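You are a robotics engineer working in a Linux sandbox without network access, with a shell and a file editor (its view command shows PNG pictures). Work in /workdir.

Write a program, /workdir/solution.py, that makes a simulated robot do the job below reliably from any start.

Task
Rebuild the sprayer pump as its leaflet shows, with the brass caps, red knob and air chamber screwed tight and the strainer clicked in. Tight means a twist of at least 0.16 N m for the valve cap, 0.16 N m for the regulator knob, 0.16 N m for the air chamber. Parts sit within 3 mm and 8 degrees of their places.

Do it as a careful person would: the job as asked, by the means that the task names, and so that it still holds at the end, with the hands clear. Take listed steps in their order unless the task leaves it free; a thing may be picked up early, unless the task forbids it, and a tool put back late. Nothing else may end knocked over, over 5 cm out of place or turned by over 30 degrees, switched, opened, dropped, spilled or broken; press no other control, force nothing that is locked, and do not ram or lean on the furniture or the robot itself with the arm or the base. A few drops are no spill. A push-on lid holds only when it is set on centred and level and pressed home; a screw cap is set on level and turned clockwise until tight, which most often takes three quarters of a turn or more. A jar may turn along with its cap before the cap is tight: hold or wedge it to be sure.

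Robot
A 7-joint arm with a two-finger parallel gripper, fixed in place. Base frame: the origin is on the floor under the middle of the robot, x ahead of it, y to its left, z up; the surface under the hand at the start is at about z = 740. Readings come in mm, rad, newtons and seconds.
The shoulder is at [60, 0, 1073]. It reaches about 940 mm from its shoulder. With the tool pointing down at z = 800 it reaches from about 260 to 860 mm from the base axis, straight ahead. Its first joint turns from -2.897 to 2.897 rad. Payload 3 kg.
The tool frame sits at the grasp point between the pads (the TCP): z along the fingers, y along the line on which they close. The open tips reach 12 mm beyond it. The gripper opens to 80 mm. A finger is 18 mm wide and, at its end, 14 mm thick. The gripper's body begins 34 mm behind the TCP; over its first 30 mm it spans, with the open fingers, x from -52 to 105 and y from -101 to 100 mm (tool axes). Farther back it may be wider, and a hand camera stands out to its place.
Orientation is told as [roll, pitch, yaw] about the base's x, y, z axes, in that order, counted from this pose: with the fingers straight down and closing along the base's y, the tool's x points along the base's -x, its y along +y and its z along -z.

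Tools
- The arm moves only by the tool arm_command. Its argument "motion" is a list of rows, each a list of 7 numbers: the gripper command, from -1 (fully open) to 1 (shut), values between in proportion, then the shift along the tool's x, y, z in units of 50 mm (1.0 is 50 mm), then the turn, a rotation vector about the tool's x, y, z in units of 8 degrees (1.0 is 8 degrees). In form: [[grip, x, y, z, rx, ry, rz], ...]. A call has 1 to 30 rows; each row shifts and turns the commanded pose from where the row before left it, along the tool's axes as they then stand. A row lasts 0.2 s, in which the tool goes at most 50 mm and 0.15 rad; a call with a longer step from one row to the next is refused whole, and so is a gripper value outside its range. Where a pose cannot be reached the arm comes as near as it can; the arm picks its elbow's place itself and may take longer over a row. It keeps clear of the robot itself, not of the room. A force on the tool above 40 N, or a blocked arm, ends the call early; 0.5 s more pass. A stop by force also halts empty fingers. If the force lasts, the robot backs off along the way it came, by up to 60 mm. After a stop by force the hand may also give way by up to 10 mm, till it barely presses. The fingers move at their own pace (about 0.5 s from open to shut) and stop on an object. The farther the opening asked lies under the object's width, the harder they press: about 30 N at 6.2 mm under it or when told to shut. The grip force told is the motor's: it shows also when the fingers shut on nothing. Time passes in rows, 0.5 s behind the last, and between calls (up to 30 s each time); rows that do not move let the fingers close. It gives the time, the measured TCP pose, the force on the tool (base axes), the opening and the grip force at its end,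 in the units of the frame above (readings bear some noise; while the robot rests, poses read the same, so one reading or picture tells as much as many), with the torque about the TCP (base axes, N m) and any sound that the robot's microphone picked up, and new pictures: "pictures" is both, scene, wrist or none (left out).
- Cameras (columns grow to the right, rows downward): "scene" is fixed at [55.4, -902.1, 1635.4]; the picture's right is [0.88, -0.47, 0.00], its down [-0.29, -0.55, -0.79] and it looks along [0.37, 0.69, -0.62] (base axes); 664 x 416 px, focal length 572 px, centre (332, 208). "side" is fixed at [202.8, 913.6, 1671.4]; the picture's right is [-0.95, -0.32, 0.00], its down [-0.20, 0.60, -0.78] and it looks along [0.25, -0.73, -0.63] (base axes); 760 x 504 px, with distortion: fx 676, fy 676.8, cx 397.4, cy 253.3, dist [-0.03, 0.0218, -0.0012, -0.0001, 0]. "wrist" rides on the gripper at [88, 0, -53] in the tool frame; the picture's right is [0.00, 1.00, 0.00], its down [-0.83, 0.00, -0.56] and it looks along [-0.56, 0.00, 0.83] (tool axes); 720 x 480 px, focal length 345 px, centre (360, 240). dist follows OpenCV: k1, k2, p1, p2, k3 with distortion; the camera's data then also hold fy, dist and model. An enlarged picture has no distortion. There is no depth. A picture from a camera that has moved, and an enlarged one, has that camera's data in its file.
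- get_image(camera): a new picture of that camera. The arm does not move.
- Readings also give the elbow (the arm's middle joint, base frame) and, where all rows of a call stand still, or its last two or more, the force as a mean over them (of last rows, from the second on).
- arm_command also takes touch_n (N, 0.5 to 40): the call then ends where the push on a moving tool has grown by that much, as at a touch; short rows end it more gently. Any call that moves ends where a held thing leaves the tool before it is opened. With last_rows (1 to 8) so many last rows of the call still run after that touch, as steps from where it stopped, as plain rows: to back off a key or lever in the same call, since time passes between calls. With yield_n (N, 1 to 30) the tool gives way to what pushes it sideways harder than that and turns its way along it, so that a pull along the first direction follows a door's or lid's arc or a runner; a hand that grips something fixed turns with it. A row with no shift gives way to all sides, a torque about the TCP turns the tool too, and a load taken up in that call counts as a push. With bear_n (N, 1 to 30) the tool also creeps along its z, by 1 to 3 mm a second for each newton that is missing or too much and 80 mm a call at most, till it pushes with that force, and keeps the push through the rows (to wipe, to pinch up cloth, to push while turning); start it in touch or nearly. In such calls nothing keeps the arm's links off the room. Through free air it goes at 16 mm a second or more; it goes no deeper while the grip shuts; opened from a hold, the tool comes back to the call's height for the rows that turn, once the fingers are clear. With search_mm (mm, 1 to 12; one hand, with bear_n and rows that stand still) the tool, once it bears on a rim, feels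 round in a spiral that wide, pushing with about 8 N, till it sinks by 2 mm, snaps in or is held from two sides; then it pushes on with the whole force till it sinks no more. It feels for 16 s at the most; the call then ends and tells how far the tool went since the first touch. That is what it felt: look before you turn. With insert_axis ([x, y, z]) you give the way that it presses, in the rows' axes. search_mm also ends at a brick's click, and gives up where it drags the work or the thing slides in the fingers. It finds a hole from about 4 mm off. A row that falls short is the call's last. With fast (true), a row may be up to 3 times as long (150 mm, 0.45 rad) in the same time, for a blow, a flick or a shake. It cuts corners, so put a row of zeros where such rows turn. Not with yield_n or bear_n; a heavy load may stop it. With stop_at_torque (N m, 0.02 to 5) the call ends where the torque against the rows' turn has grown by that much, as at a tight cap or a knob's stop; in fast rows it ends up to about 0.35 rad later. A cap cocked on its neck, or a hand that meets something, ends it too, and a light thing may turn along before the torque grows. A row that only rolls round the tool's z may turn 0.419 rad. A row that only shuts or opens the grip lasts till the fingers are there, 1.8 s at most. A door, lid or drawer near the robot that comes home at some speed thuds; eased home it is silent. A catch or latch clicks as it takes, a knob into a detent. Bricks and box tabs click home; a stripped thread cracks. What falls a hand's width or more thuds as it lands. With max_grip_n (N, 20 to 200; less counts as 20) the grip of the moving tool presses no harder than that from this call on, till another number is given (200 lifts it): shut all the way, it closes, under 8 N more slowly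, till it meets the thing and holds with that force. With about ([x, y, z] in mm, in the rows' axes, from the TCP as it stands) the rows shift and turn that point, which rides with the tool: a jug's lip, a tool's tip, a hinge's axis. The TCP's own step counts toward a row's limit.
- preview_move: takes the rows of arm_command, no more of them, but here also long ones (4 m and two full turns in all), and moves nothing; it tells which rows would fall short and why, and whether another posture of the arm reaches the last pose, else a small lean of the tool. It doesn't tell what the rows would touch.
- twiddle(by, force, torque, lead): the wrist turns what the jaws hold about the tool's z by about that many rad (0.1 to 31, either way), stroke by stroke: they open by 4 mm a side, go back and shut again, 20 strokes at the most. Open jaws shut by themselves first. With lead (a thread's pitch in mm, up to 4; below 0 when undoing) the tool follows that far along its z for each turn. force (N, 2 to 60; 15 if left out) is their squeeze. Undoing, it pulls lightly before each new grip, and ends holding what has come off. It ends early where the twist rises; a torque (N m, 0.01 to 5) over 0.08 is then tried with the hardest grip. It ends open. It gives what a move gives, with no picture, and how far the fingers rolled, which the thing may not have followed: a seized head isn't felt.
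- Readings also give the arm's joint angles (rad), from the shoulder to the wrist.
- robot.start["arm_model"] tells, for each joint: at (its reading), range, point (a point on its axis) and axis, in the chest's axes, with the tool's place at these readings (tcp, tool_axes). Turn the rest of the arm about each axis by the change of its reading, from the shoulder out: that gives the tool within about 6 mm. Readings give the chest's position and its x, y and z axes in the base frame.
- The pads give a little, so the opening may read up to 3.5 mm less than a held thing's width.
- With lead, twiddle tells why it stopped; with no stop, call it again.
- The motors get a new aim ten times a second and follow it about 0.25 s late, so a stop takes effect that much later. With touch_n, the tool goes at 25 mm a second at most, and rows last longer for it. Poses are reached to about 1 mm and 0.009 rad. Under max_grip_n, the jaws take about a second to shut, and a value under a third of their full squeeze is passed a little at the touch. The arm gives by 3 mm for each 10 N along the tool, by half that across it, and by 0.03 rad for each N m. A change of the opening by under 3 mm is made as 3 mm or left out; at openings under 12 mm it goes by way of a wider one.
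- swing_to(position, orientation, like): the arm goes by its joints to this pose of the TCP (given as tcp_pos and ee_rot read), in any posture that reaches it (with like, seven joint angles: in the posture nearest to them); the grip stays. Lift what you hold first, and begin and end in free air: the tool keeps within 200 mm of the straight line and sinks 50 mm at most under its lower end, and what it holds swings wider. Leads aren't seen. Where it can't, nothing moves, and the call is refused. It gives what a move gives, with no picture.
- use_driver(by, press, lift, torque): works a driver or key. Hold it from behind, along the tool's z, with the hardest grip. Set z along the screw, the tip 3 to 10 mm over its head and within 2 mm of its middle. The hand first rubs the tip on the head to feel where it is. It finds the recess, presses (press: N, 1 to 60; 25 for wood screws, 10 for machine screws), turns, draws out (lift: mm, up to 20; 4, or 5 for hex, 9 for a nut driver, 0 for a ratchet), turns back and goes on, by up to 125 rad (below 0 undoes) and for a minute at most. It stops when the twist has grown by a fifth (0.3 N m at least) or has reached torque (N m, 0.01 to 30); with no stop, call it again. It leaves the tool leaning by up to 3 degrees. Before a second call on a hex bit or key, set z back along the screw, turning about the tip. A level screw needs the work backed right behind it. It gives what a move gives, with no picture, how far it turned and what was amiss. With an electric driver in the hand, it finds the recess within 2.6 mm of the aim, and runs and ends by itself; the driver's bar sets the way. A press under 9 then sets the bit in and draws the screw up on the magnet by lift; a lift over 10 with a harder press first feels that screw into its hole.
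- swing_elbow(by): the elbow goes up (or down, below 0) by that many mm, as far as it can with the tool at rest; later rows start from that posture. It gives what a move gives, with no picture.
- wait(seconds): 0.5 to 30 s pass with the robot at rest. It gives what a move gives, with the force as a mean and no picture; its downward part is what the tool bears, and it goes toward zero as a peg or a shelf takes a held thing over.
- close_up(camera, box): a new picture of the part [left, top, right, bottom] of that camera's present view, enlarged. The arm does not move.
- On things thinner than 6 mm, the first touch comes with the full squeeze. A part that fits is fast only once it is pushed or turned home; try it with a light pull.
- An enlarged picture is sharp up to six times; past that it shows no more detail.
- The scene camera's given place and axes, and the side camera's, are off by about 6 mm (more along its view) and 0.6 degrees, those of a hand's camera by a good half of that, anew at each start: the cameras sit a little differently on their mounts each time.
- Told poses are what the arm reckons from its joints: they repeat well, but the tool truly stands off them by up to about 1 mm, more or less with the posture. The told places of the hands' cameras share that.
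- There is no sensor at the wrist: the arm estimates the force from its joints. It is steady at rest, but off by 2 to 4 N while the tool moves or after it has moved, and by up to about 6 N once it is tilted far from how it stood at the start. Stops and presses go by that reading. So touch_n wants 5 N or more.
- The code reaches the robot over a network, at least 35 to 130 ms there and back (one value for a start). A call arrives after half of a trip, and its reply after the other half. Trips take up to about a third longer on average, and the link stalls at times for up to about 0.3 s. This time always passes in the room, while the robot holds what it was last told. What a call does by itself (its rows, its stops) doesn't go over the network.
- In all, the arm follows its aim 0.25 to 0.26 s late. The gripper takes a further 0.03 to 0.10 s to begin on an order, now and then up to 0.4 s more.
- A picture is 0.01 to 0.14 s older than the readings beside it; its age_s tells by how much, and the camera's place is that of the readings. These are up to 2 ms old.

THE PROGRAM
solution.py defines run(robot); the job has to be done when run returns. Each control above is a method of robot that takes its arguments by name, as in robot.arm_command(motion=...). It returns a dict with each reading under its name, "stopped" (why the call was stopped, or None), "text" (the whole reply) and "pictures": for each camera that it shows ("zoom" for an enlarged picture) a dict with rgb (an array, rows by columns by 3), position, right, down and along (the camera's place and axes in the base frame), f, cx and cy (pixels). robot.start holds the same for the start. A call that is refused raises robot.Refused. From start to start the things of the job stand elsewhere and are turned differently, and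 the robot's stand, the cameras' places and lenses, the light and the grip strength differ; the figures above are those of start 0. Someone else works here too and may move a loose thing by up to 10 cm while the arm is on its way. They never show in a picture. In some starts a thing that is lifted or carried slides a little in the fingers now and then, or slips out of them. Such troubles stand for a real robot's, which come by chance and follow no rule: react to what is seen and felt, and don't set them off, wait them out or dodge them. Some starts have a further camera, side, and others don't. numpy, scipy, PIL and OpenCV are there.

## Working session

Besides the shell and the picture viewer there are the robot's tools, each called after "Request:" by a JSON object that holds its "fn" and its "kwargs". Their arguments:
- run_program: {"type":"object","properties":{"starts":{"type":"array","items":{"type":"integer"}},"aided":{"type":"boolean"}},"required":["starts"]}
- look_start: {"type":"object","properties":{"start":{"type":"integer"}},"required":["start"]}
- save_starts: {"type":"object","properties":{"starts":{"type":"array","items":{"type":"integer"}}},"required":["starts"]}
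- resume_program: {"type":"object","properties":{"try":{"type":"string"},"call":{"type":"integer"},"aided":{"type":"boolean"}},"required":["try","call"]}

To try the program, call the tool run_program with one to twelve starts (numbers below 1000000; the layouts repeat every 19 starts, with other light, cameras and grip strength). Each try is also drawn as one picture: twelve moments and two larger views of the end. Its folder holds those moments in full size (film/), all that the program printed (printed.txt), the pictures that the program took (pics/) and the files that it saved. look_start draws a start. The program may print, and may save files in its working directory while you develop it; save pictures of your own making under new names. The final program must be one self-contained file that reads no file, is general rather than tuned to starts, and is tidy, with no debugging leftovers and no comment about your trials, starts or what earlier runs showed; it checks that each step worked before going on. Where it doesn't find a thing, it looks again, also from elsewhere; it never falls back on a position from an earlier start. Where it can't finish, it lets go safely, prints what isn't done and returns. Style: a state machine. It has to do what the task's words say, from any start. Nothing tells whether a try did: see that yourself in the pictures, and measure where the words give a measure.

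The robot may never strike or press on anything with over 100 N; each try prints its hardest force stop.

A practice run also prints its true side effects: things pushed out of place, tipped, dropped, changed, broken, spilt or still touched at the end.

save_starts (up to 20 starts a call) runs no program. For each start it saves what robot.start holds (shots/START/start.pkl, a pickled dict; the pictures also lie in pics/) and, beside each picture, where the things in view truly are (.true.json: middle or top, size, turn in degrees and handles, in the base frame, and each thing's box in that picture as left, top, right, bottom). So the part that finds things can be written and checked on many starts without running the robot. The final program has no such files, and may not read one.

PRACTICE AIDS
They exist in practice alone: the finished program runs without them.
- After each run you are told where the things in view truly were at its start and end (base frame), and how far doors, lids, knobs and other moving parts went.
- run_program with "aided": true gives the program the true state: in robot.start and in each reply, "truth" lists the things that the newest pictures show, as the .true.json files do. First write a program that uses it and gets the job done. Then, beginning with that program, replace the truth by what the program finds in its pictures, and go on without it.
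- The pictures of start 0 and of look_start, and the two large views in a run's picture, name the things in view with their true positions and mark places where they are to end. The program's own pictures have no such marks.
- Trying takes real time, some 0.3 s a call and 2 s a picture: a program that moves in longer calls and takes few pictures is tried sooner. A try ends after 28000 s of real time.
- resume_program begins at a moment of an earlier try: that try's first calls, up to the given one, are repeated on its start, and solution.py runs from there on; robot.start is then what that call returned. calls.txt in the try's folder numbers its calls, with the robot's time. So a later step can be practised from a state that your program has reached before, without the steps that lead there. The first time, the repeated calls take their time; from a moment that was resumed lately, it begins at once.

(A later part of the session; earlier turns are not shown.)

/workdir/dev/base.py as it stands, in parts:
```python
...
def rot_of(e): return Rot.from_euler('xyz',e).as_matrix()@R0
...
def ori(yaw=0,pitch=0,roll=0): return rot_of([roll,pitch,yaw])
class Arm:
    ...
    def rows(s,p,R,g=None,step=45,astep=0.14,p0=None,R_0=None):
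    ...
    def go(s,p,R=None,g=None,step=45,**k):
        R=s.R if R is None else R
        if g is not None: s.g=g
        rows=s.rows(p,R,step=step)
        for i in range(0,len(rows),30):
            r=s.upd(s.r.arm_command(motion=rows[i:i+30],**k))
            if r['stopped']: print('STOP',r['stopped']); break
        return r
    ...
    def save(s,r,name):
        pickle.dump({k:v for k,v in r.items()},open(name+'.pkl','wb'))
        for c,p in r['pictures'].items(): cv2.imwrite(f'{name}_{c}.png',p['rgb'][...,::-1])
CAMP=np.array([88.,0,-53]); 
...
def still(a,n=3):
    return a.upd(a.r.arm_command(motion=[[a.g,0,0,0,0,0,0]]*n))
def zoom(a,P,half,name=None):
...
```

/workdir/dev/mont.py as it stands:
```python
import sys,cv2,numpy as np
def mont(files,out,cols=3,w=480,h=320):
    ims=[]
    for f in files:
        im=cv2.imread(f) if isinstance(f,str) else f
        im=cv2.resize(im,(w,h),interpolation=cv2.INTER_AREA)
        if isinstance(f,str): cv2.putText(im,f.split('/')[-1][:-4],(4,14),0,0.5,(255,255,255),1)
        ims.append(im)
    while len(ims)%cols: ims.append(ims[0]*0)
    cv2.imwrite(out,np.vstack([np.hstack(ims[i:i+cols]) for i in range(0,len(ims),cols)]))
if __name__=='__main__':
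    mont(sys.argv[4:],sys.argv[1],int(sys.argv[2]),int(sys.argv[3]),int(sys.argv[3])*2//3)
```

View /workdir/pics/m1.png

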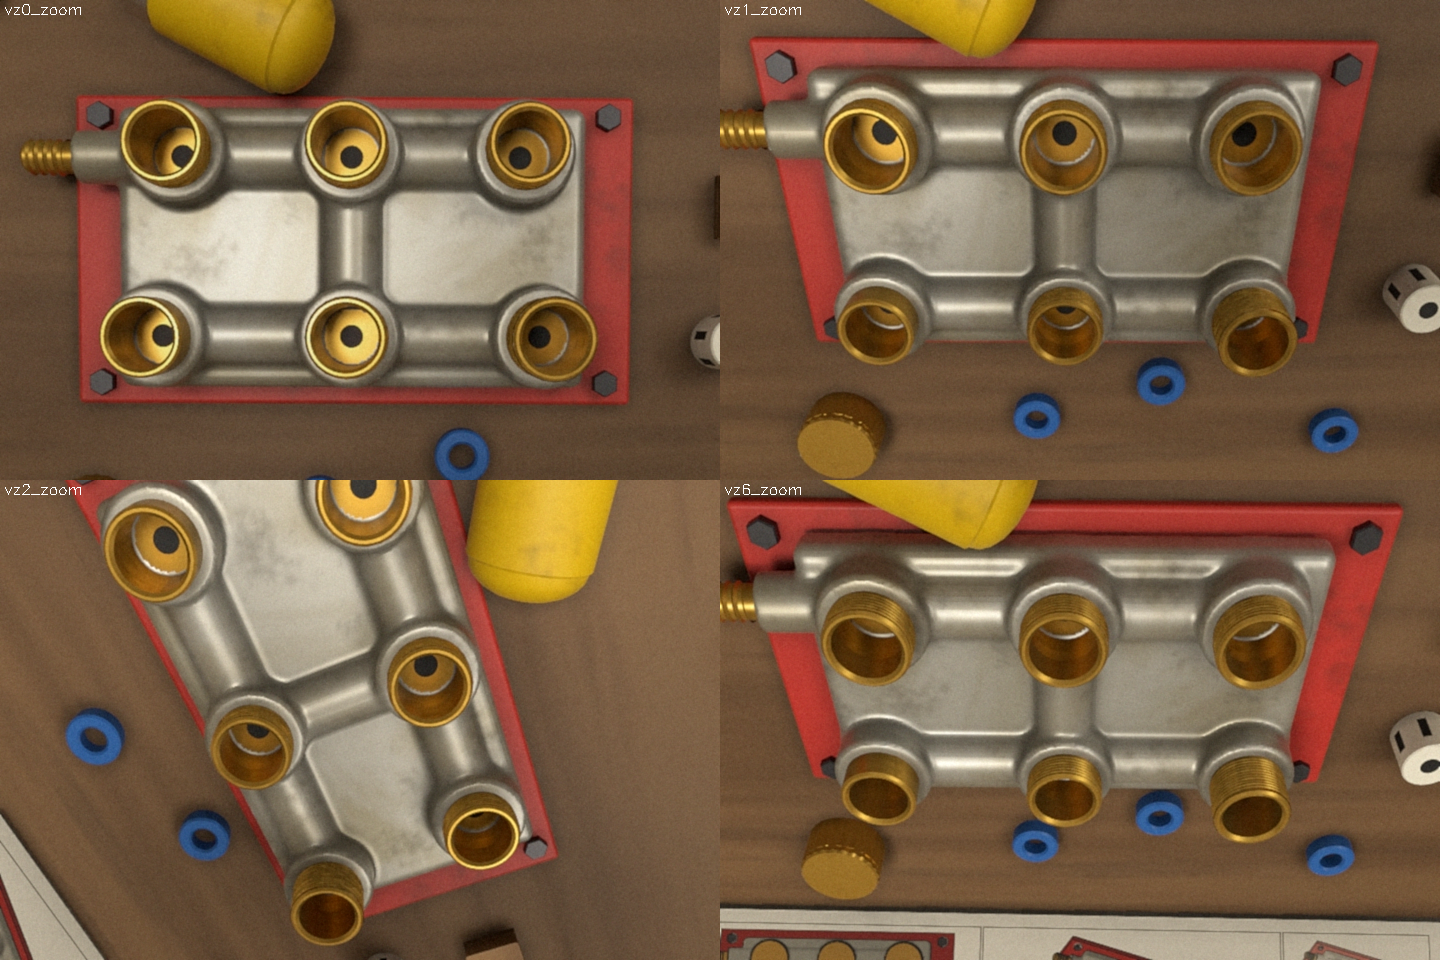

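View /workdir/pics/m2.png

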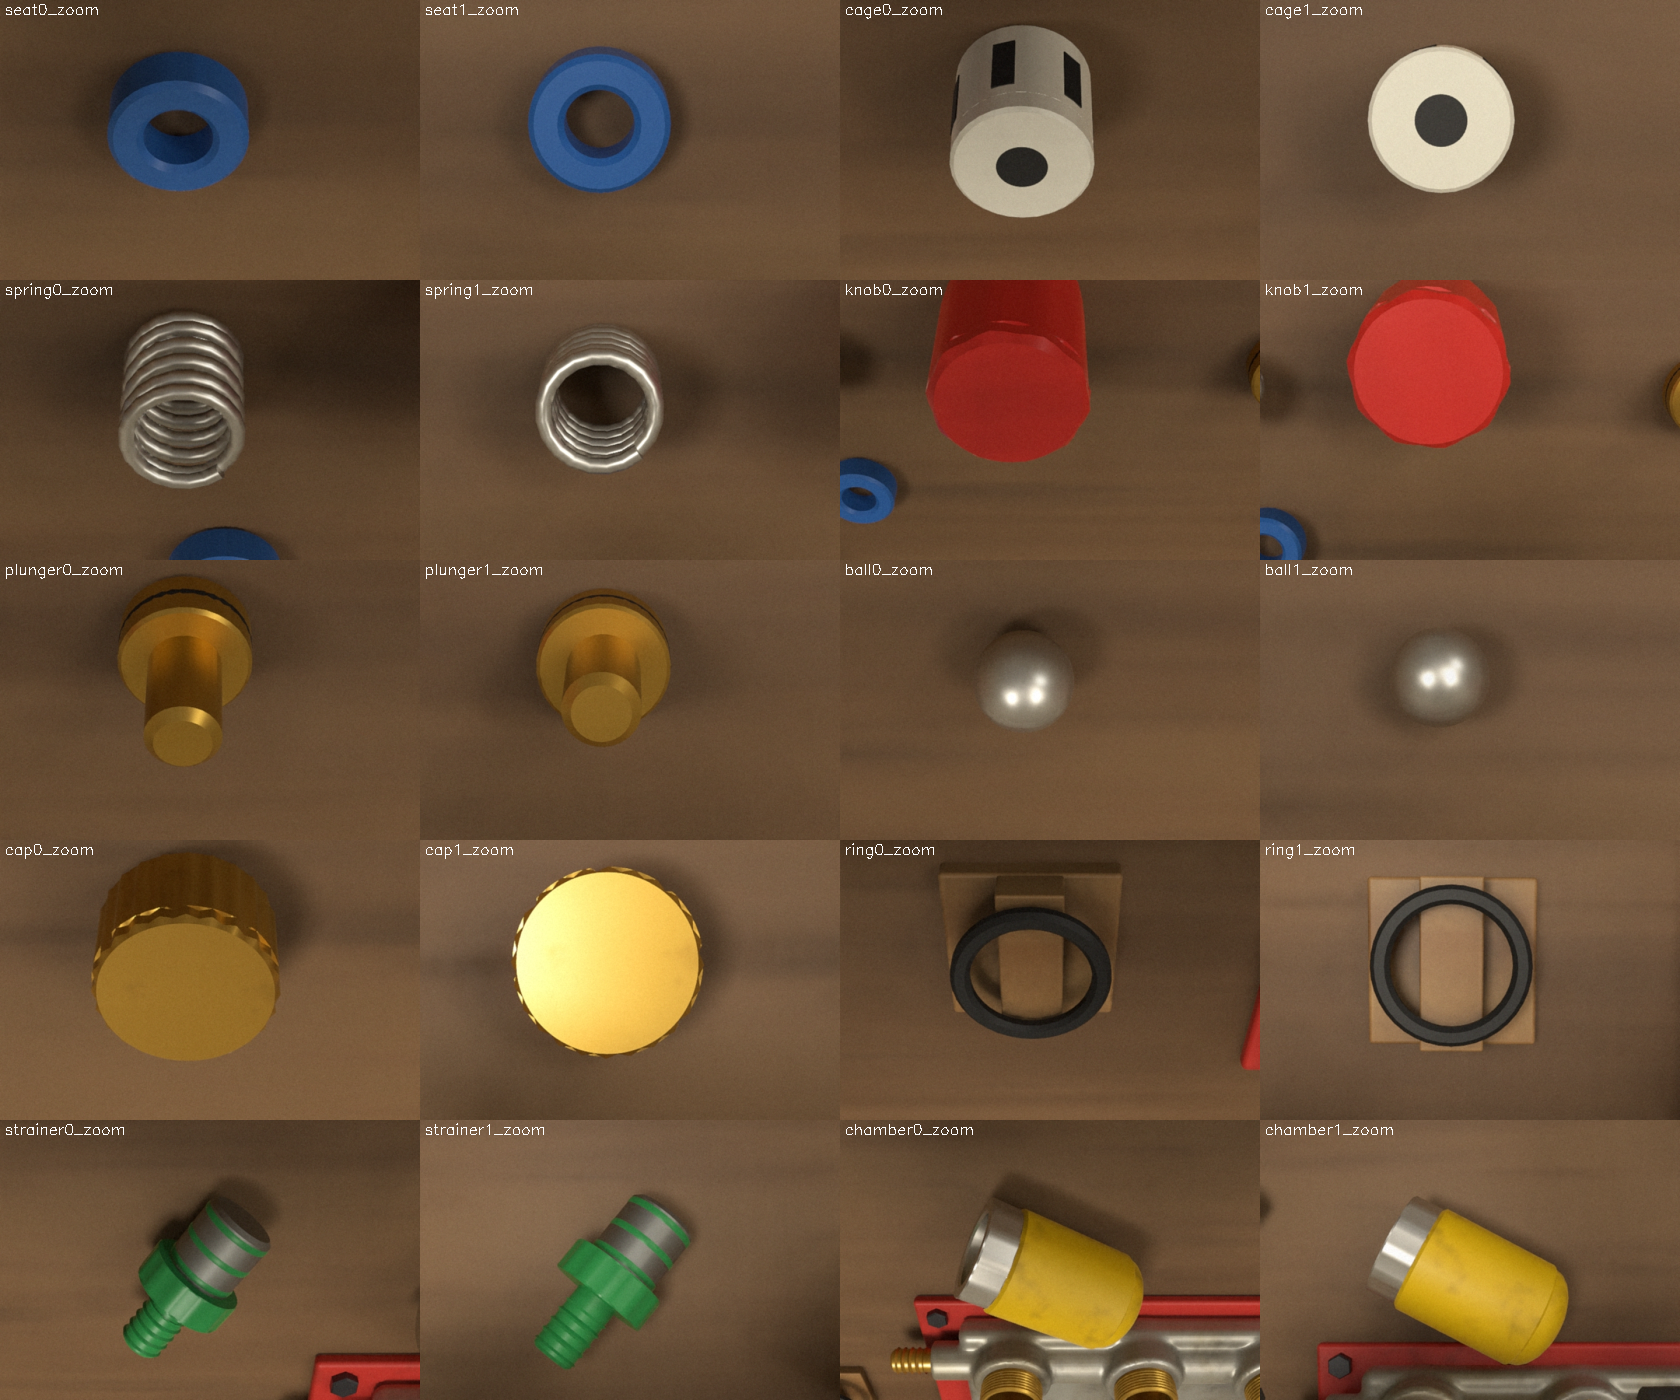

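View /workdir/pics/m3.png

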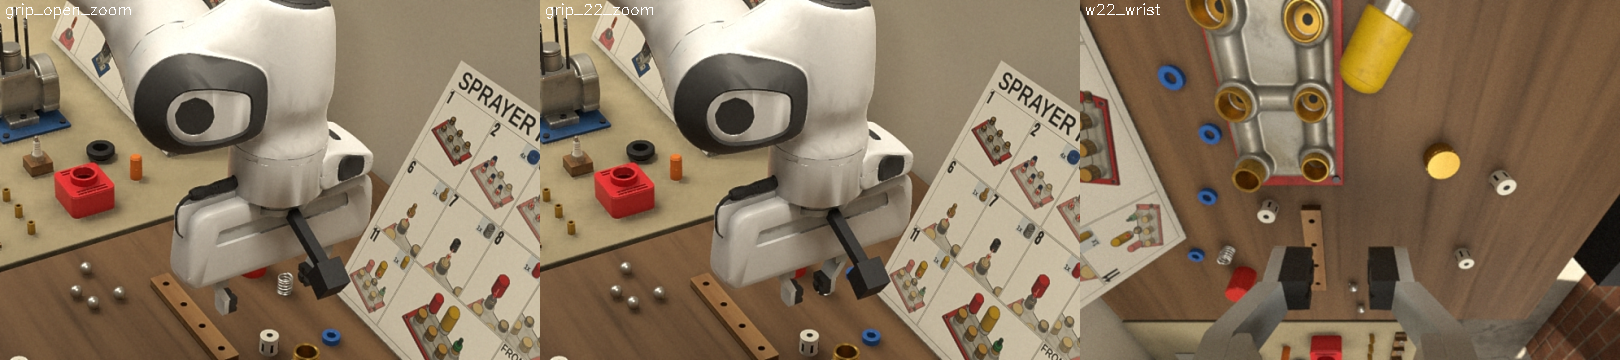

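```bash
cd /workdir; cat > dev/geo1.py <<'EOF'
import sys; sys.path.insert(0,'/workdir/dev')
from base import *
from scipy.optimize import least_squares
from scipy.ndimage import map_coordinates, gaussian_filter1d
D='runs/003_start0/'
V=[pickle.load(open(D+f'vz{i}.pkl','rb')) for i in range(7)]
for v in V:
    p=v['pictures']['zoom']; R=rot_of(v['ee_rot']); C=np.stack([p['right'],p['down'],p['along']],1)
    print(v['tcp_pos'],v['ee_rot'],(R.T@(p['position']-v['tcp_pos'])).round(2),(R.T@C).round(4).tolist(),p['f'],p['cx'],p['cy'])
def ray(p,u,v):
    d=p['along']+p['right']*(u-p['cx'])/p['f']+p['down']*(v-p['cy'])/p['f']; return p['position'],d/np.linalg.norm(d)
def tri(obs):
    A=np.zeros((3,3));b=np.zeros(3)
    for i,u,v in obs:
        o,d=ray(V[i]['pictures']['zoom'],u,v); M=np.eye(3)-np.outer(d,d);A+=M;b+=M@o
    return np.linalg.solve(A,b)
rim0=[(160,140),(346,141),(530,143),(141,336),(346,338),(555,340)]
rim6=[(868,645),(1064,647),(1262,649),(879,796),(1065,798),(1254,817)]
for a,b in zip(rim0,rim6): print(tri([(0,*a),(6,b[0]-720,b[1]-480)]).round(1))
for a,b in zip([(183,156),(351,157),(519,158)],[(884,132),(1064,133),(1244,134)]): print('hole',tri([(0,*a),(1,b[0]-720,b[1])]).round(1))
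for a,b in zip([(99,115),(609,118),(78,97),(632,100),(81,401),(629,404)],[(762,534),(1367,539),(729,503),(1402,507),(815,778),(1312,782)]): print('bolt/corner',tri([(0,*a),(6,b[0]-720,b[1]-480)]).round(1))
EOF
python3 dev/geo1.py
```

```text
[733.5, -91.0, 952.0] [-0.002, 0.553, 0.0] [ 87.28   0.39 -53.07] [[-0.0006, -0.8269, -0.5623], [1.0, -0.0003, -0.0005], [0.0002, -0.5623, 0.8269]] 741.3 414.8 348.5
[647.8, -109.3, 966.2] [0.0, 0.0, 0.0] [ 86.9   0.4 -53.3] [[-0.0012, -0.8272, -0.5619], [1.0, -0.0011, -0.0004], [-0.0003, -0.5619, 0.8272]] 717.8 362.1 387.7
[652.4, -128.6, 985.5] [0.001, -0.005, 1.197] [ 87.11   0.16 -53.34] [[0.0003, -0.8275, -0.5615], [1.0001, 0.0002, 0.0004], [-0.0002, -0.5616, 0.8275]] 776.1 364.5 403.1
[693.2, -23.7, 942.1] [-0.004, 0.593, 1.201] [ 86.98   0.37 -53.05] [[-0.0011, -0.8273, -0.5616], [1.0, -0.0016, 0.0004], [-0.0012, -0.5616, 0.8274]] 721.9 360.0 383.4
[693.8, -196.1, 942.1] [0.0, 0.588, -1.201] [ 87.26   0.21 -53.12] [[-0.0009, -0.8269, -0.5624], [1.0001, -0.0007, -0.0006], [0.0, -0.5623, 0.8269]] 719.8 363.1 386.1
[652.9, -91.7, 985.4] [-0.002, 0.009, -1.202] [ 87.17   0.27 -52.92] [[-0.0007, -0.8269, -0.5624], [1.0, -0.0001, -0.0011], [0.0008, -0.5624, 0.8269]] 777.3 361.1 396.6
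[567.1, -110.7, 985.2] [-0.009, -0.304, 0.002] [ 87.22   0.82 -53.05] [[-0.0005, -0.8272, -0.5618], [1.0, -0.0006, -0.0], [-0.0002, -0.5618, 0.8272]] 830.6 354.0 412.2
[ 626.6 -178.2  784.3]
[ 626.9 -114.8  784.2]
[627.5 -51.5 783.9]
[ 694.2 -186.6  784. ]
[ 694.9 -115.1  783.9]
[695.3 -43.8 793. ]
hole [ 627.5 -177.8  763.1]
hole [ 627.9 -115.1  763.2]
hole [628.3 -52.4 763.3]
bolt/corner [ 608.6 -214.6  749. ]
bolt/corner [609.7 -15.4 748.8]
bolt/corner [ 600.5 -224.3  744.8]
bolt/corner [601.4  -5.3 744. ]
bolt/corner [ 721.5 -225.4  746. ]
bolt/corner [722.6  -6.5 745.9]
```

```bash
cd /workdir/runs/003_start0; python3 -c "
import cv2,numpy as np
def c(n,x,y,h=64):
    im=cv2.imread(n+'_zoom.png'); im=cv2.copyMakeBorder(im,80,80,80,80,0); return cv2.resize(im[y+80-h:y+80+h,x+80-h:x+80+h],None,fx=3,fy=3,interpolation=cv2.INTER_CUBIC)
a=np.hstack([c('vz0',346,141),c('vz1',344,150),c('vz6',344,160),c('vz6',534,330)])
b=np.hstack([c('vz0',141,336),c('vz1',157,325),c('vz1',534,338),c('vz2',327,428)])
cv2.imwrite('../../pics/m1.png',np.vstack([a,b]))"
```

```text
(no output)
```

View /workdir/pics/m1.png

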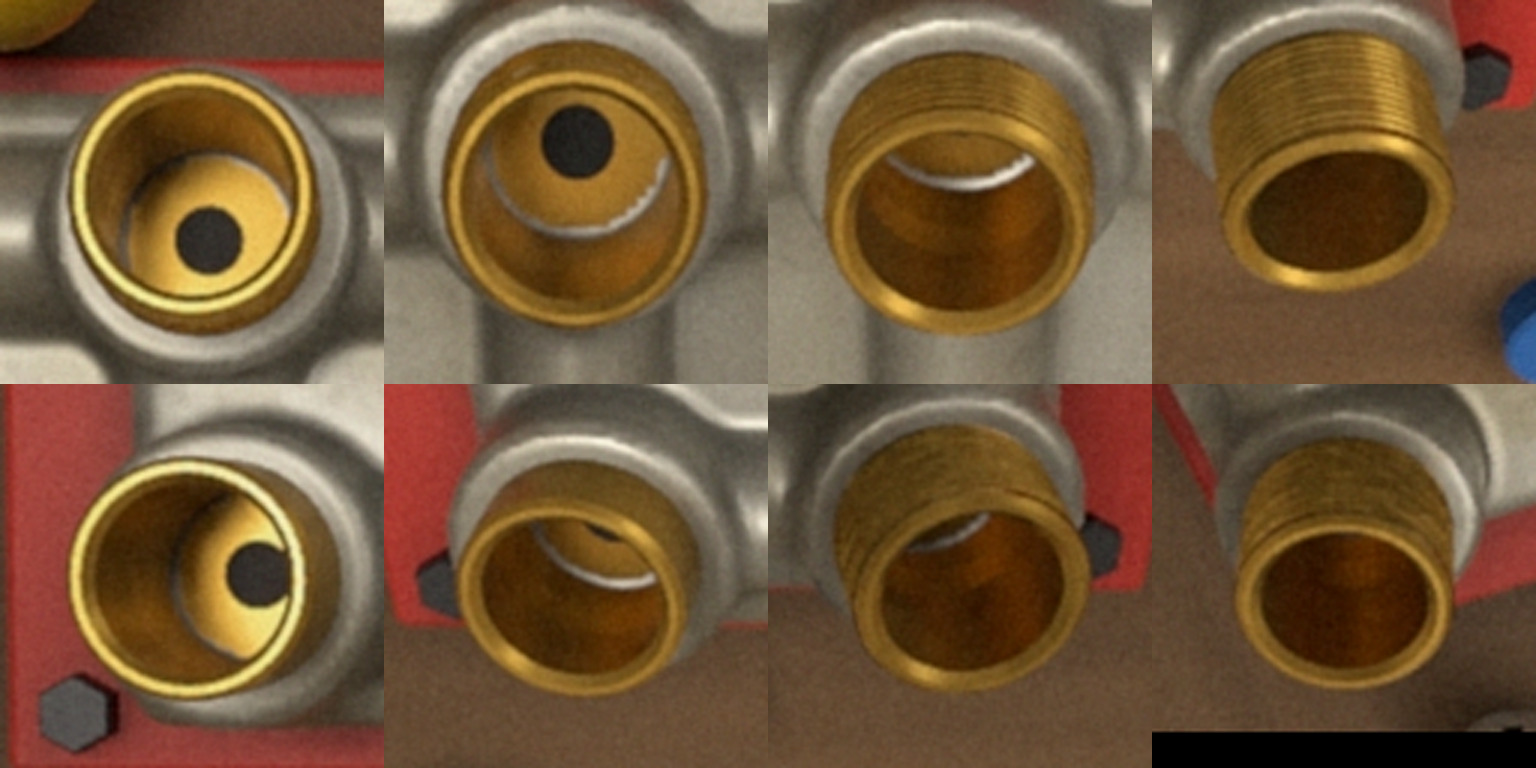

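```bash
cd /workdir; cat > dev/geo2.py <<'EOF'
import sys; sys.path.insert(0,'/workdir/dev')
from base import *
from scipy.optimize import least_squares
from scipy.ndimage import map_coordinates, gaussian_filter1d
D='runs/003_start0/'
V=[pickle.load(open(D+f'vz{i}.pkl','rb')) for i in range(7)]
P=[v['pictures']['zoom'] for v in V]; RT=[rot_of(v['ee_rot']) for v in V]
G=[cv2.GaussianBlur(p['rgb'].astype(np.float32)[...,:2].mean(2),(0,0),0.7) for p in P]
def cam(i,c):
    p=P[i]; C=np.stack([p['right'],p['down'],p['along']],1); R=RT[i]
    return p['position']+R@c[:3], R@Rot.from_rotvec(c[3:6]*1e-3).as_matrix()@R.T@C
def pr(i,c,X):
    o,C=cam(i,c); d=(X-o)@C; p=P[i]
    return np.stack([p['cx']+p['f']*d[:,0]/d[:,2],p['cy']+p['f']*d[:,1]/d[:,2]],1)
th=np.linspace(0,2*np.pi,48,endpoint=False); U=np.stack([np.cos(th),np.sin(th),0*th],1)
rim=np.array([[626.6,-178.2,784.3],[626.9,-114.8,784.2],[627.5,-51.5,783.9],[694.2,-186.6,784],[694.9,-115.1,783.9],[695.3,-43.8,793]])
x=np.concatenate([np.zeros(6),rim.ravel(),[13.7,4.4],[763]*5+[772]])
def circ(x,k,kind):
    c=x[6+3*k:9+3*k].copy()
    if kind==1: c[2]=x[26+k]
    return c,x[24+kind]
for it,S in enumerate([5,4,3,2.5,2.5,2.5]):
    obs=[]
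    for i in range(7):
        o,_=cam(i,x)
        for k in range(6):
            for kind in (0,1):
                c,r=circ(x,k,kind); X=c+U*r; a=pr(i,x,X); t=np.roll(a,-1,0)-np.roll(a,1,0); n=np.stack([t[:,1],-t[:,0]],1); n/=np.linalg.norm(n,axis=1)[:,None]
                n*=np.sign(((a-a.mean(0))*n).sum(1))[:,None]
                s=np.arange(-S-3,S+3.01,0.25); q=a[:,None]+n[:,None]*s[None,:,None]
                pf=map_coordinates(G[i],[q[...,1]-.5,q[...,0]-.5],order=1)
                sc=-gaussian_filter1d(pf,5,order=2,axis=1)*16 if kind==0 else gaussian_filter1d(pf,3,order=1,axis=1)*4
                sc=sc[:,12:-12]; j=sc.argmax(1); ok=(j>0)&(j<sc.shape[1]-1)&(sc.max(1)>(3 if kind==0 else 8))&(a[:,0]>8)&(a[:,0]<712)&(a[:,1]>8)&(a[:,1]<472)
                if kind==1:
                    rc=circ(x,k,0)[0]; w=(rc[2]-X[:,2])/(o[2]-X[:,2]); ok&=np.linalg.norm((X+(o-X)*w[:,None]-rc)[:,:2],axis=1)<11.3
                if ok.sum()>5: obs.append((i,k,kind,ok,(a+n*s[12:-12][j][:,None])[ok],n[ok]))
    def res(x):
        out=[((pr(i,x,circ(x,k,kind)[0]+U[ok]*circ(x,k,kind)[1])-m)*n).sum(1) for i,k,kind,ok,m,n in obs]
        return np.concatenate(out+[x[:3]/5,x[3:6]/8])
    r=least_squares(res,x,loss='soft_l1',f_scale=0.5); x=r.x
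    print(np.median(np.abs(r.fun)),len(r.fun),x[:6].round(2))
rim=x[6:24].reshape(6,3); print(rim.round(2),x[24:].round(2))
c=rim[[1,4]].mean(0); d=(rim[2]-rim[0]+rim[5]-rim[3])[:2]; yaw=np.arctan2(-d[0],d[1]); print(c,np.degrees(yaw))
print(((rim-c)@Rot.from_euler('z',yaw).as_matrix()).round(2))
for i in range(7):
    e=[(m-pr(i,x,circ(x,k,kind)[0]+U[ok]*circ(x,k,kind)[1]),n) for ii,k,kind,ok,m,n in obs if ii==i]
    n=np.vstack([a[1] for a in e]); d=(np.vstack([a[0] for a in e])*n).sum(1); print(i,np.linalg.lstsq(n,d,rcond=None)[0].round(2))
np.save('dev/cal0.npy',x[:6])
EOF
python3 dev/geo2.py
```

```text
1.2150349603072301 1779 [ 0.62 -0.42 -1.13 -0.91 -0.36 -3.21]
0.7220613960589961 1736 [ 2.96  0.1  -2.8   3.13 -5.68 -7.68]
0.49849208496869074 1557 [  2.87  -0.03  -4.58   3.82  -3.24 -10.46]
0.4135992297048209 1459 [  2.43  -0.16  -5.56   3.73  -0.67 -11.36]
0.36032343822215573 1453 [  2.3   -0.26  -6.02   3.71   0.13 -12.17]
0.303902309626766 1458 [  2.25  -0.36  -6.46   3.75   0.66 -12.88]
[[ 628.29 -180.29  786.42]
 [ 627.79 -115.51  786.11]
 [ 627.25  -50.84  786.09]
 [ 697.38 -188.02  786.3 ]
 [ 696.68 -114.9   785.79]
 [ 696.    -41.38  792.4 ]] [ 13.2    4.35 761.7  761.57 761.4  761.78 761.58 770.4 ]
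[ 662.23873432 -115.20341203  785.94895747] 0.5007323817673193
[[-3.452e+01 -6.478e+01  4.700e-01]
 [-3.445e+01 -1.000e-02  1.600e-01]
 [-3.442e+01  6.466e+01  1.500e-01]
 [ 3.451e+01 -7.312e+01  3.500e-01]
 [ 3.445e+01  1.000e-02 -1.600e-01]
 [ 3.441e+01  7.352e+01  6.450e+00]]
0 [ 0.01 -0.1 ]
1 [-0.1   0.11]
2 [-0.06  0.06]
3 [0.01 0.26]
4 [-0.06  0.46]
5 [-0.45  0.38]
6 [ 0.56 -0.56]
```

```bash
cd /workdir; cat > dev/e3.py <<'EOF'
def run(robot):
    a=Arm(robot)
    P=np.array([660,-115,780.])
    i=0
    for yaw,pitch,cam in [(0,0.55,(560,-115,1150)),(0,0.55,(600,-215,1050)),(0,0.55,(600,-15,1050)),(0,0.55,(640,-115,960)),(0,0.2,(620,-115,950)),(0,0,(610,-115,1000)),(1.5,0,(660,-160,1000)),(-1.5,0,(660,-70,1000)),(1.5,0.55,(660,-115,1030)),(-1.5,0.55,(660,-115,1030)),(0,0,(600,-115,1150))]:
        R=ori(yaw,pitch); p=np.array(cam)-R@CAMP
        r=a.go(p,R); print(i,p.round(1),r['text'][:75].replace('\n',' '),r['stopped']); r=still(a); print('   ',r['tcp_pos'],r['ee_rot'])
        z=zoom(a,P,85,f'vz{i}'); i+=1
    R=ori(0,0)
    for T in [(628,-115,830),(696,-45,830),(500,100,800),(750,150,800),(628,-180,830)]:
        T=np.array(T,float)
        a.go([a.p[0],a.p[1],max(a.p[2],850)]); a.go(T+[0,0,30],R); r=a.go(T,R); print('target',T,(a.p-T).round(2),r['ee_rot'],r['wrist_force'])
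        for k in range(2):
            r=still(a,1); print('  still',(a.p-T).round(2),r['ee_rot'],r['wrist_force'])
        for k in range(4):
            r=a.go(T,R); print('  corr',(a.p-T).round(2),r['ee_rot'],r['wrist_force'],r['time_s'])
    print(r['text'])
    r=robot.preview_move(motion=a.rows([930,146,760],R,step=1000)); print(r)
EOF
cat dev/base.py dev/e3.py > solution.py
```

```text
(no output)
```

Request:
{"fn": "run_program", "kwargs": {"starts": [0]}}

```text
start 0: the program ran to its end; ended at 86 s after 79 calls; force stops 0; side effects: none; picture: runs/004_start0/film.png
truly, at the start (base frame, mm): valve seat middle [767.0, -125.0, 744.0], turned 46.0 degrees; valve ball middle [550.0, 207.0, 748.0], turned 165.0 degrees; valve seat middle [826.0, 132.0, 744.0], turned 154.0 degrees; valve ball middle [587.0, 209.0, 748.0], turned -107.0 degrees; valve seat middle [747.0, -66.0, 744.0], turned 153.0 degrees; valve ball middle [572.0, 274.0, 748.0], turned -109.0 degrees; valve seat middle [775.0, 20.0, 744.0], turned -170.0 degrees; valve ball middle [541.0, 237.0, 748.0], turned -92.0 degrees; valve cage middle [421.0, 131.0, 751.0], turned 94.0 degrees; valve cage middle [700.0, 39.0, 751.0], turned 45.0 degrees; valve cage middle [410.0, -8.0, 751.0], turned -4.0 degrees; regulator plunger middle [779.0, 258.0, 754.0], turned -142.0 degrees; regulator spring middle [777.0, 125.0, 751.0], turned 44.0 degrees; sealing ring middle [680.0, -285.0, 757.0], turned -90.0 degrees; valve cap middle [491.0, -37.0, 751.0], turned -106.0 degrees; valve cap middle [774.0, -218.0, 751.0], turned -17.0 degrees
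truly, at the end (base frame, mm): valve seat middle [767.0, -125.0, 744.0], turned 46.0 degrees; valve ball middle [550.0, 207.0, 748.0], turned 165.0 degrees; valve seat middle [826.0, 132.0, 744.0], turned 154.0 degrees; valve ball middle [587.0, 209.0, 748.0], turned -107.0 degrees; valve seat middle [747.0, -66.0, 744.0], turned 153.0 degrees; valve ball middle [572.0, 274.0, 748.0], turned -109.0 degrees; valve seat middle [775.0, 20.0, 744.0], turned -170.0 degrees; valve ball middle [541.0, 237.0, 748.0], turned -92.0 degrees; valve cage middle [421.0, 131.0, 751.0], turned 94.0 degrees; valve cage middle [700.0, 39.0, 751.0], turned 45.0 degrees; valve cage middle [410.0, -8.0, 751.0], turned -4.0 degrees; regulator plunger middle [779.0, 258.0, 754.0], turned -142.0 degrees; regulator spring middle [777.0, 125.0, 751.0], turned 44.0 degrees; sealing ring middle [680.0, -285.0, 757.0], turned -90.0 degrees; valve cap middle [491.0, -37.0, 751.0], turned -106.0 degrees; valve cap middle [774.0, -218.0, 751.0], turned -17.0 degrees
target [696. -45. 830.] [-0.2  0.5  0.4] [0.002, -0.002, 0.005] [-0.1, 1.1, 0.5]
  still [-0.4  0.9  0. ] [0.002, 0.0, 0.005] [0.0, 0.6, 0.4]
  still [-0.4  0.9  0.1] [0.002, 0.0, 0.005] [-0.1, 0.5, 0.3]
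  corr [ 0.  -0.6  0.1] [0.002, 0.0, -0.003] [0.0, 1.7, 0.1] 58.8
  corr [ 0.  -0.6  0.1] [0.002, 0.0, -0.003] [0.0, 1.8, 0.1] 59.5
  corr [0.5 0.5 0.2] [-0.005, 0.003, 0.005] [0.1, 2.1, 0.0] 60.3
  corr [-0.8  0.  -0.9] [-0.004, -0.005, -0.002] [0.6, 2.3, 0.6] 61.0
target [500. 100. 800.] [ 0.4 -0.1  0.3] [0.002, 0.0, 0.0] [0.4, 0.7, 0.1]
  still [ 0.1 -0.1  0.2] [0.0, 0.0, 0.0] [0.2, 0.7, 0.1]
  still [ 0.1 -0.1  0.2] [0.0, 0.0, -0.002] [0.2, 0.7, 0.1]
  corr [0.1 0.  0.1] [0.0, 0.0, 0.009] [0.2, 0.8, 0.0] 66.8
  corr [ 0.1 -0.1  0.2] [0.0, 0.0, -0.002] [0.2, 0.7, -0.1] 67.5
  corr [ 0.1 -0.1  0.2] [0.0, 0.0, 0.0] [0.3, 0.7, 0.0] 68.5
  corr [0.1 0.  0.2] [0.0, 0.0, 0.0] [0.3, 0.8, -0.1] 69.2
target [750. 150. 800.] [0.1 0.3 0.1] [0.0, 0.0, 0.0] [-0.1, 0.7, -0.1]
  still [0.1 0.3 0.1] [0.0, 0.0, 0.0] [-0.2, 0.8, 0.0]
  still [0.1 0.3 0.1] [0.0, 0.0, 0.0] [-0.2, 0.8, 0.0]
  corr [0.1 0.3 0.1] [0.0, 0.0, 0.0] [-0.2, 0.8, 0.0] 75.3
  corr [0.1 0.3 0.1] [0.0, 0.0, 0.0] [-0.2, 0.8, 0.1] 76.0
  corr [-0.4 -0.6 -1. ] [0.0, 0.0, 0.0] [0.7, 0.6, 0.4] 76.8
  corr [0.1 0.2 0.1] [0.0, 0.0, 0.0] [0.5, -0.2, -0.2] 77.5
target [ 628. -180.  830.] [ 0.  -0.2  0.3] [0.0, 0.0, 0.0] [0.8, 1.1, 2.3]
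  still [-0.2 -0.1  0.4] [0.0, 0.0, 0.0] [0.8, 1.1, 2.0]
  still [-0.2 -0.1  0.4] [0.0, 0.0, 0.0] [0.7, 1.0, 2.0]
  corr [-0.2 -0.1  0.4] [0.0, 0.0, 0.0] [0.7, 1.2, 2.0] 83.7
  corr [-0.3 -0.1 -0.9] [0.0, 0.0, 0.0] [0.7, 1.0, 2.3] 84.4
  corr [1.2 0.3 0.5] [0.0, 0.0, 0.0] [-0.1, 0.7, 1.4] 85.2
  corr [-0.1  0.   0.2] [0.0, 0.0, 0.0] [0.7, 0.8, 1.3] 85.9
time_s: 85.9
tcp_pos: [627.9, -180.0, 830.2]
ee_rot: [0.0, 0.0, 0.0]
wrist_force: [0.7, 0.8, 1.3]
ft_torque: [-0.01, -0.13, 0.05]
opening: 80.0
gripper_force: 0.0
joint angles: [0.042, 0.538, -0.347, 2.037, 0.307, 0.618, -0.511]
elbow: [288.9, -18.0, 1305.0]
joints allow a turn about the tool's z of: [2.967, -4.014]
chest position: [-0.2, -0.0, 1073.0]
chest axes: [[1.0, 0.0, 0.0], [0.0, 1.0, 0.0], [0.0, 0.0, 1.0]]
{'stopped': None, 'text': 'would fall short: row 1 (row 1: the arm is stretched; short by 105.0 mm and 0.0 rad; no clear posture reaches the last pose from here)', 'would fall short': 'row 1 (row 1: the arm is stretched; short by 105.0 mm and 0.0 rad; no clear posture reaches the last pose from here)', 'pictures': {}}
```

```bash
cd /workdir; cat $(ls -d runs/* | tail -1)/printed.txt
```

```text
0 [ 607.3 -115.  1058.8] time_s: 3.1 tcp_pos: [607.9, -114.3, 1059.1] ee_rot: [0.001, 0.548, 0.002]  None
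    [607.9, -114.4, 1059.1] [0.001, 0.548, 0.002]
1 [ 647.3 -215.   958.8] time_s: 6.5 tcp_pos: [647.1, -215.9, 958.7] ee_rot: [0.004, 0.55, 0.002] wr None
    [646.7, -215.6, 958.6] [0.002, 0.548, 0.002]
2 [647.3 -15.  958.8] time_s: 10.1 tcp_pos: [647.7, -15.7, 958.6] ee_rot: [0.002, 0.548, 0.002] w None
    [647.9, -15.5, 958.7] [0.002, 0.548, 0.002]
3 [ 687.3 -115.   868.8] time_s: 13.4 tcp_pos: [686.4, -115.3, 868.6] ee_rot: [0.0, 0.56, -0.007] wr None
    [686.2, -115.3, 868.9] [-0.004, 0.559, -0.009]
4 [ 695.7 -115.   880.6] time_s: 15.8 tcp_pos: [695.9, -114.7, 881.1] ee_rot: [-0.002, 0.196, 0.005] None
    [695.8, -115.0, 880.6] [-0.003, 0.197, 0.005]
5 [ 698. -115.  947.] time_s: 18.0 tcp_pos: [697.4, -114.9, 946.9] ee_rot: [0.0, 0.0, -0.002] wri None
    [697.7, -114.9, 947.0] [0.0, 0.002, -0.002]
6 [666.2 -72.2 947. ] time_s: 22.0 tcp_pos: [666.1, -71.8, 947.1] ee_rot: [-0.004, -0.007, 1.503] None
    [666.5, -72.3, 947.1] [-0.004, -0.007, 1.499]
7 [ 666.2 -157.8  947. ] time_s: 28.2 tcp_pos: [666.5, -158.2, 947.3] ee_rot: [0.0, -0.003, -1.501]  None
    [666.2, -158.2, 947.3] [-0.002, -0.004, -1.498]
8 [663.3 -67.8 938.8] time_s: 34.4 tcp_pos: [663.3, -67.1, 938.8] ee_rot: [0.0, 0.551, 1.503] wri None
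    [663.3, -67.2, 938.7] [-0.002, 0.55, 1.498]
9 [ 663.3 -162.2  938.8] time_s: 40.6 tcp_pos: [663.7, -162.9, 939.4] ee_rot: [-0.009, 0.548, -1.51] None
    [663.7, -163.0, 939.2] [-0.009, 0.548, -1.506]
10 [ 688. -115. 1097.] time_s: 44.8 tcp_pos: [687.2, -114.6, 1097.8] ee_rot: [-0.003, -0.003, 0.00 None
    [687.1, -114.9, 1097.5] [-0.002, -0.003, -0.002]
target [ 628. -115.  830.] [-0.2  0.2  0. ] [0.002, 0.005, 0.007] [2.4, -0.1, 0.8]
  still [-0.2  0.6  0.2] [0.002, 0.005, 0.007] [2.3, 0.0, 0.5]
  still [-0.2  0.6  0.2] [0.002, 0.005, 0.007] [2.3, 0.1, 0.5]
  corr [-0.1 -0.4  0. ] [-0.002, -0.003, -0.002] [2.3, 0.9, 0.2] 51.6
  corr [0.2 0.9 0.2] [0.007, 0.0, -0.002] [1.7, 0.4, 0.2] 52.3
  corr [-0.1 -0.8  0.2] [-0.002, 0.003, -0.002] [2.4, 0.8, -0.1] 53.1
  corr [ 0.1  0.1 -0.3] [-0.002, 0.003, -0.002] [2.2, 0.5, 0.3] 53.9
target [696. -45. 830.] [-0.2  0.5  0.4] [0.002, -0.002, 0.005] [-0.1, 1.1, 0.5]
  still [-0.4  0.9  0. ] [0.002, 0.0, 0.005] [0.0, 0.6, 0.4]
  still [-0.4  0.9  0.1] [0.002, 0.0, 0.005] [-0.1, 0.5, 0.3]
  corr [ 0.  -0.6  0.1] [0.002, 0.0, -0.003] [0.0, 1.7, 0.1] 58.8
  corr [ 0.  -0.6  0.1] [0.002, 0.0, -0.003] [0.0, 1.8, 0.1] 59.5
  corr [0.5 0.5 0.2] [-0.005, 0.003, 0.005] [0.1, 2.1, 0.0] 60.3
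  corr [-0.8  0.  -0.9] [-0.004, -0.005, -0.002] [0.6, 2.3, 0.6] 61.0
target [500. 100. 800.] [ 0.4 -0.1  0.3] [0.002, 0.0, 0.0] [0.4, 0.7, 0.1]
  still [ 0.1 -0.1  0.2] [0.0, 0.0, 0.0] [0.2, 0.7, 0.1]
  still [ 0.1 -0.1  0.2] [0.0, 0.0, -0.002] [0.2, 0.7, 0.1]
  corr [0.1 0.  0.1] [0.0, 0.0, 0.009] [0.2, 0.8, 0.0] 66.8
  corr [ 0.1 -0.1  0.2] [0.0, 0.0, -0.002] [0.2, 0.7, -0.1] 67.5
  corr [ 0.1 -0.1  0.2] [0.0, 0.0, 0.0] [0.3, 0.7, 0.0] 68.5
  corr [0.1 0.  0.2] [0.0, 0.0, 0.0] [0.3, 0.8, -0.1] 69.2
target [750. 150. 800.] [0.1 0.3 0.1] [0.0, 0.0, 0.0] [-0.1, 0.7, -0.1]
  still [0.1 0.3 0.1] [0.0, 0.0, 0.0] [-0.2, 0.8, 0.0]
  still [0.1 0.3 0.1] [0.0, 0.0, 0.0] [-0.2, 0.8, 0.0]
  corr [0.1 0.3 0.1] [0.0, 0.0, 0.0] [-0.2, 0.8, 0.0] 75.3
  corr [0.1 0.3 0.1] [0.0, 0.0, 0.0] [-0.2, 0.8, 0.1] 76.0
  corr [-0.4 -0.6 -1. ] [0.0, 0.0, 0.0] [0.7, 0.6, 0.4] 76.8
  corr [0.1 0.2 0.1] [0.0, 0.0, 0.0] [0.5, -0.2, -0.2] 77.5
target [ 628. -180.  830.] [ 0.  -0.2  0.3] [0.0, 0.0, 0.0] [0.8, 1.1, 2.3]
  still [-0.2 -0.1  0.4] [0.0, 0.0, 0.0] [0.8, 1.1, 2.0]
  still [-0.2 -0.1  0.4] [0.0, 0.0, 0.0] [0.7, 1.0, 2.0]
  corr [-0.2 -0.1  0.4] [0.0, 0.0, 0.0] [0.7, 1.2, 2.0] 83.7
  corr [-0.3 -0.1 -0.9] [0.0, 0.0, 0.0] [0.7, 1.0, 2.3] 84.4
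  corr [1.2 0.3 0.5] [0.0, 0.0, 0.0] [-0.1, 0.7, 1.4] 85.2
  corr [-0.1  0.   0.2] [0.0, 0.0, 0.0] [0.7, 0.8, 1.3] 85.9
time_s: 85.9
tcp_pos: [627.9, -180.0, 830.2]
ee_rot: [0.0, 0.0, 0.0]
wrist_force: [0.7, 0.8, 1.3]
ft_torque: [-0.01, -0.13, 0.05]
opening: 80.0
gripper_force: 0.0
joint angles: [0.042, 0.538, -0.347, 2.037, 0.307, 0.618, -0.511]
elbow: [288.9, -18.0, 1305.0]
joints allow a turn about the tool's z of: [2.967, -4.014]
chest position: [-0.2, -0.0, 1073.0]
chest axes: [[1.0, 0.0, 0.0], [0.0, 1.0, 0.0], [0.0, 0.0, 1.0]]
{'stopped': None, 'text': 'would fall short: row 1 (row 1: the arm is stretched; short by 105.0 mm and 0.0 rad; no clear posture reaches the last pose from here)', 'would fall short': 'row 1 (row 1: the arm is stretched; short by 105.0 mm and 0.0 rad; no clear posture reaches the last pose from here)', 'pictures': {}}
```

```bash
cd /workdir; python3 - <<'EOF'
s=open('dev/geo2.py').read()
s=s.replace("V=[pickle.load(open(D+f'vz{i}.pkl','rb')) for i in range(7)]","V=[pickle.load(open(f'runs/004_start0/vz{i}.pkl','rb')) for i in range(11)]")
s=s.replace("range(7)","range(len(V))")
s=s.replace("for it,S in enumerate([5,4,3,2.5,2.5,2.5]):","x[26:]=[763]*5+[772]\nfor it,S in enumerate([12,10,8,6,4,3,2.5,2.5,2.5,2.5]):")
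s=s.replace("for kind in (0,1):","for kind in ((1,) if it<3 else (0,1)):")
s=s.replace("return np.concatenate(out+[x[:3]/5,x[3:6]/8])","return np.concatenate(out+[x[:3]/5,x[3:6]/8,(x[8:24:3]-x[26:]-21)/(10 if it>2 else .1),(x[24:26]-[13.7,4.4])/3])")
s+='''
ims=[]
for i in range(len(V)):
    im=P[i]['rgb'][...,::-1].copy()
    for k in range(6):
        for kind in (0,1):
            c,r=circ(x,k,kind)
            for q in pr(i,x,c+U*r)[::2]: cv2.circle(im,tuple(((q-.5)*16).astype(int)),10,(255,0,0),-1,cv2.LINE_AA,4)
    ims.append(im)
from mont import mont
mont([ims[i] for i in (0,3,5,6)],'pics/m1.png',2,720,480)
'''
open('dev/geo3.py','w').write(s)
EOF
python3 dev/geo3.py
```

```text
0.737040905079057 1829 [-0.6  -1.49 -4.49 -5.15  7.1  -5.82]
0.37185677168186626 1895 [-1.25 -1.25 -4.92 -4.18  7.23 -6.57]
0.3149379504901735 1841 [-1.5  -1.15 -5.12 -4.19  7.19 -6.58]
0.32143950353455647 3923 [-1.64 -0.8  -5.09 -3.89  7.16 -6.45]
0.22504564583863113 3594 [-1.54 -0.8  -5.1  -3.83  7.06 -6.49]
0.24425259031222643 3439 [-1.5  -0.87 -5.08 -3.81  7.04 -6.48]
0.24415612231958922 3374 [-1.48 -0.91 -5.06 -3.82  7.07 -6.47]
0.24895593470576427 3407 [-1.47 -0.97 -5.04 -3.84  7.07 -6.48]
0.2404414217252816 3508 [-1.46 -1.01 -5.03 -3.85  7.1  -6.43]
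0.24087010861883365 3488 [-1.48 -1.03 -5.03 -3.81  7.12 -6.43]
[[ 628.85 -178.61  786.99]
 [ 628.87 -114.59  786.89]
 [ 628.9   -50.55  786.85]
 [ 696.9  -186.65  786.96]
 [ 696.85 -114.6   787.06]
 [ 696.93  -42.56  794.94]] [ 13.02   4.3  762.15 762.06 761.92 762.07 762.06 761.76]
[ 662.86108846 -114.5952651   786.9733189 ] -0.017446167131404046
[[-3.399e+01 -6.403e+01  2.000e-02]
 [-3.399e+01 -0.000e+00 -9.000e-02]
 [-3.398e+01  6.403e+01 -1.200e-01]
 [ 3.406e+01 -7.204e+01 -2.000e-02]
 [ 3.399e+01  0.000e+00  9.000e-02]
 [ 3.405e+01  7.204e+01  7.970e+00]]
0 [0.12 0.33]
1 [-0.08 -0.06]
2 [ 0.08 -0.32]
3 [-0.15 -0.07]
4 [-0.08  0.26]
5 [ 0.28 -0.01]
6 [0.28 0.17]
7 [-0.17  0.05]
8 [ 0.08 -0.01]
9 [ 0.09 -0.05]
10 [-0.16 -0.17]
```

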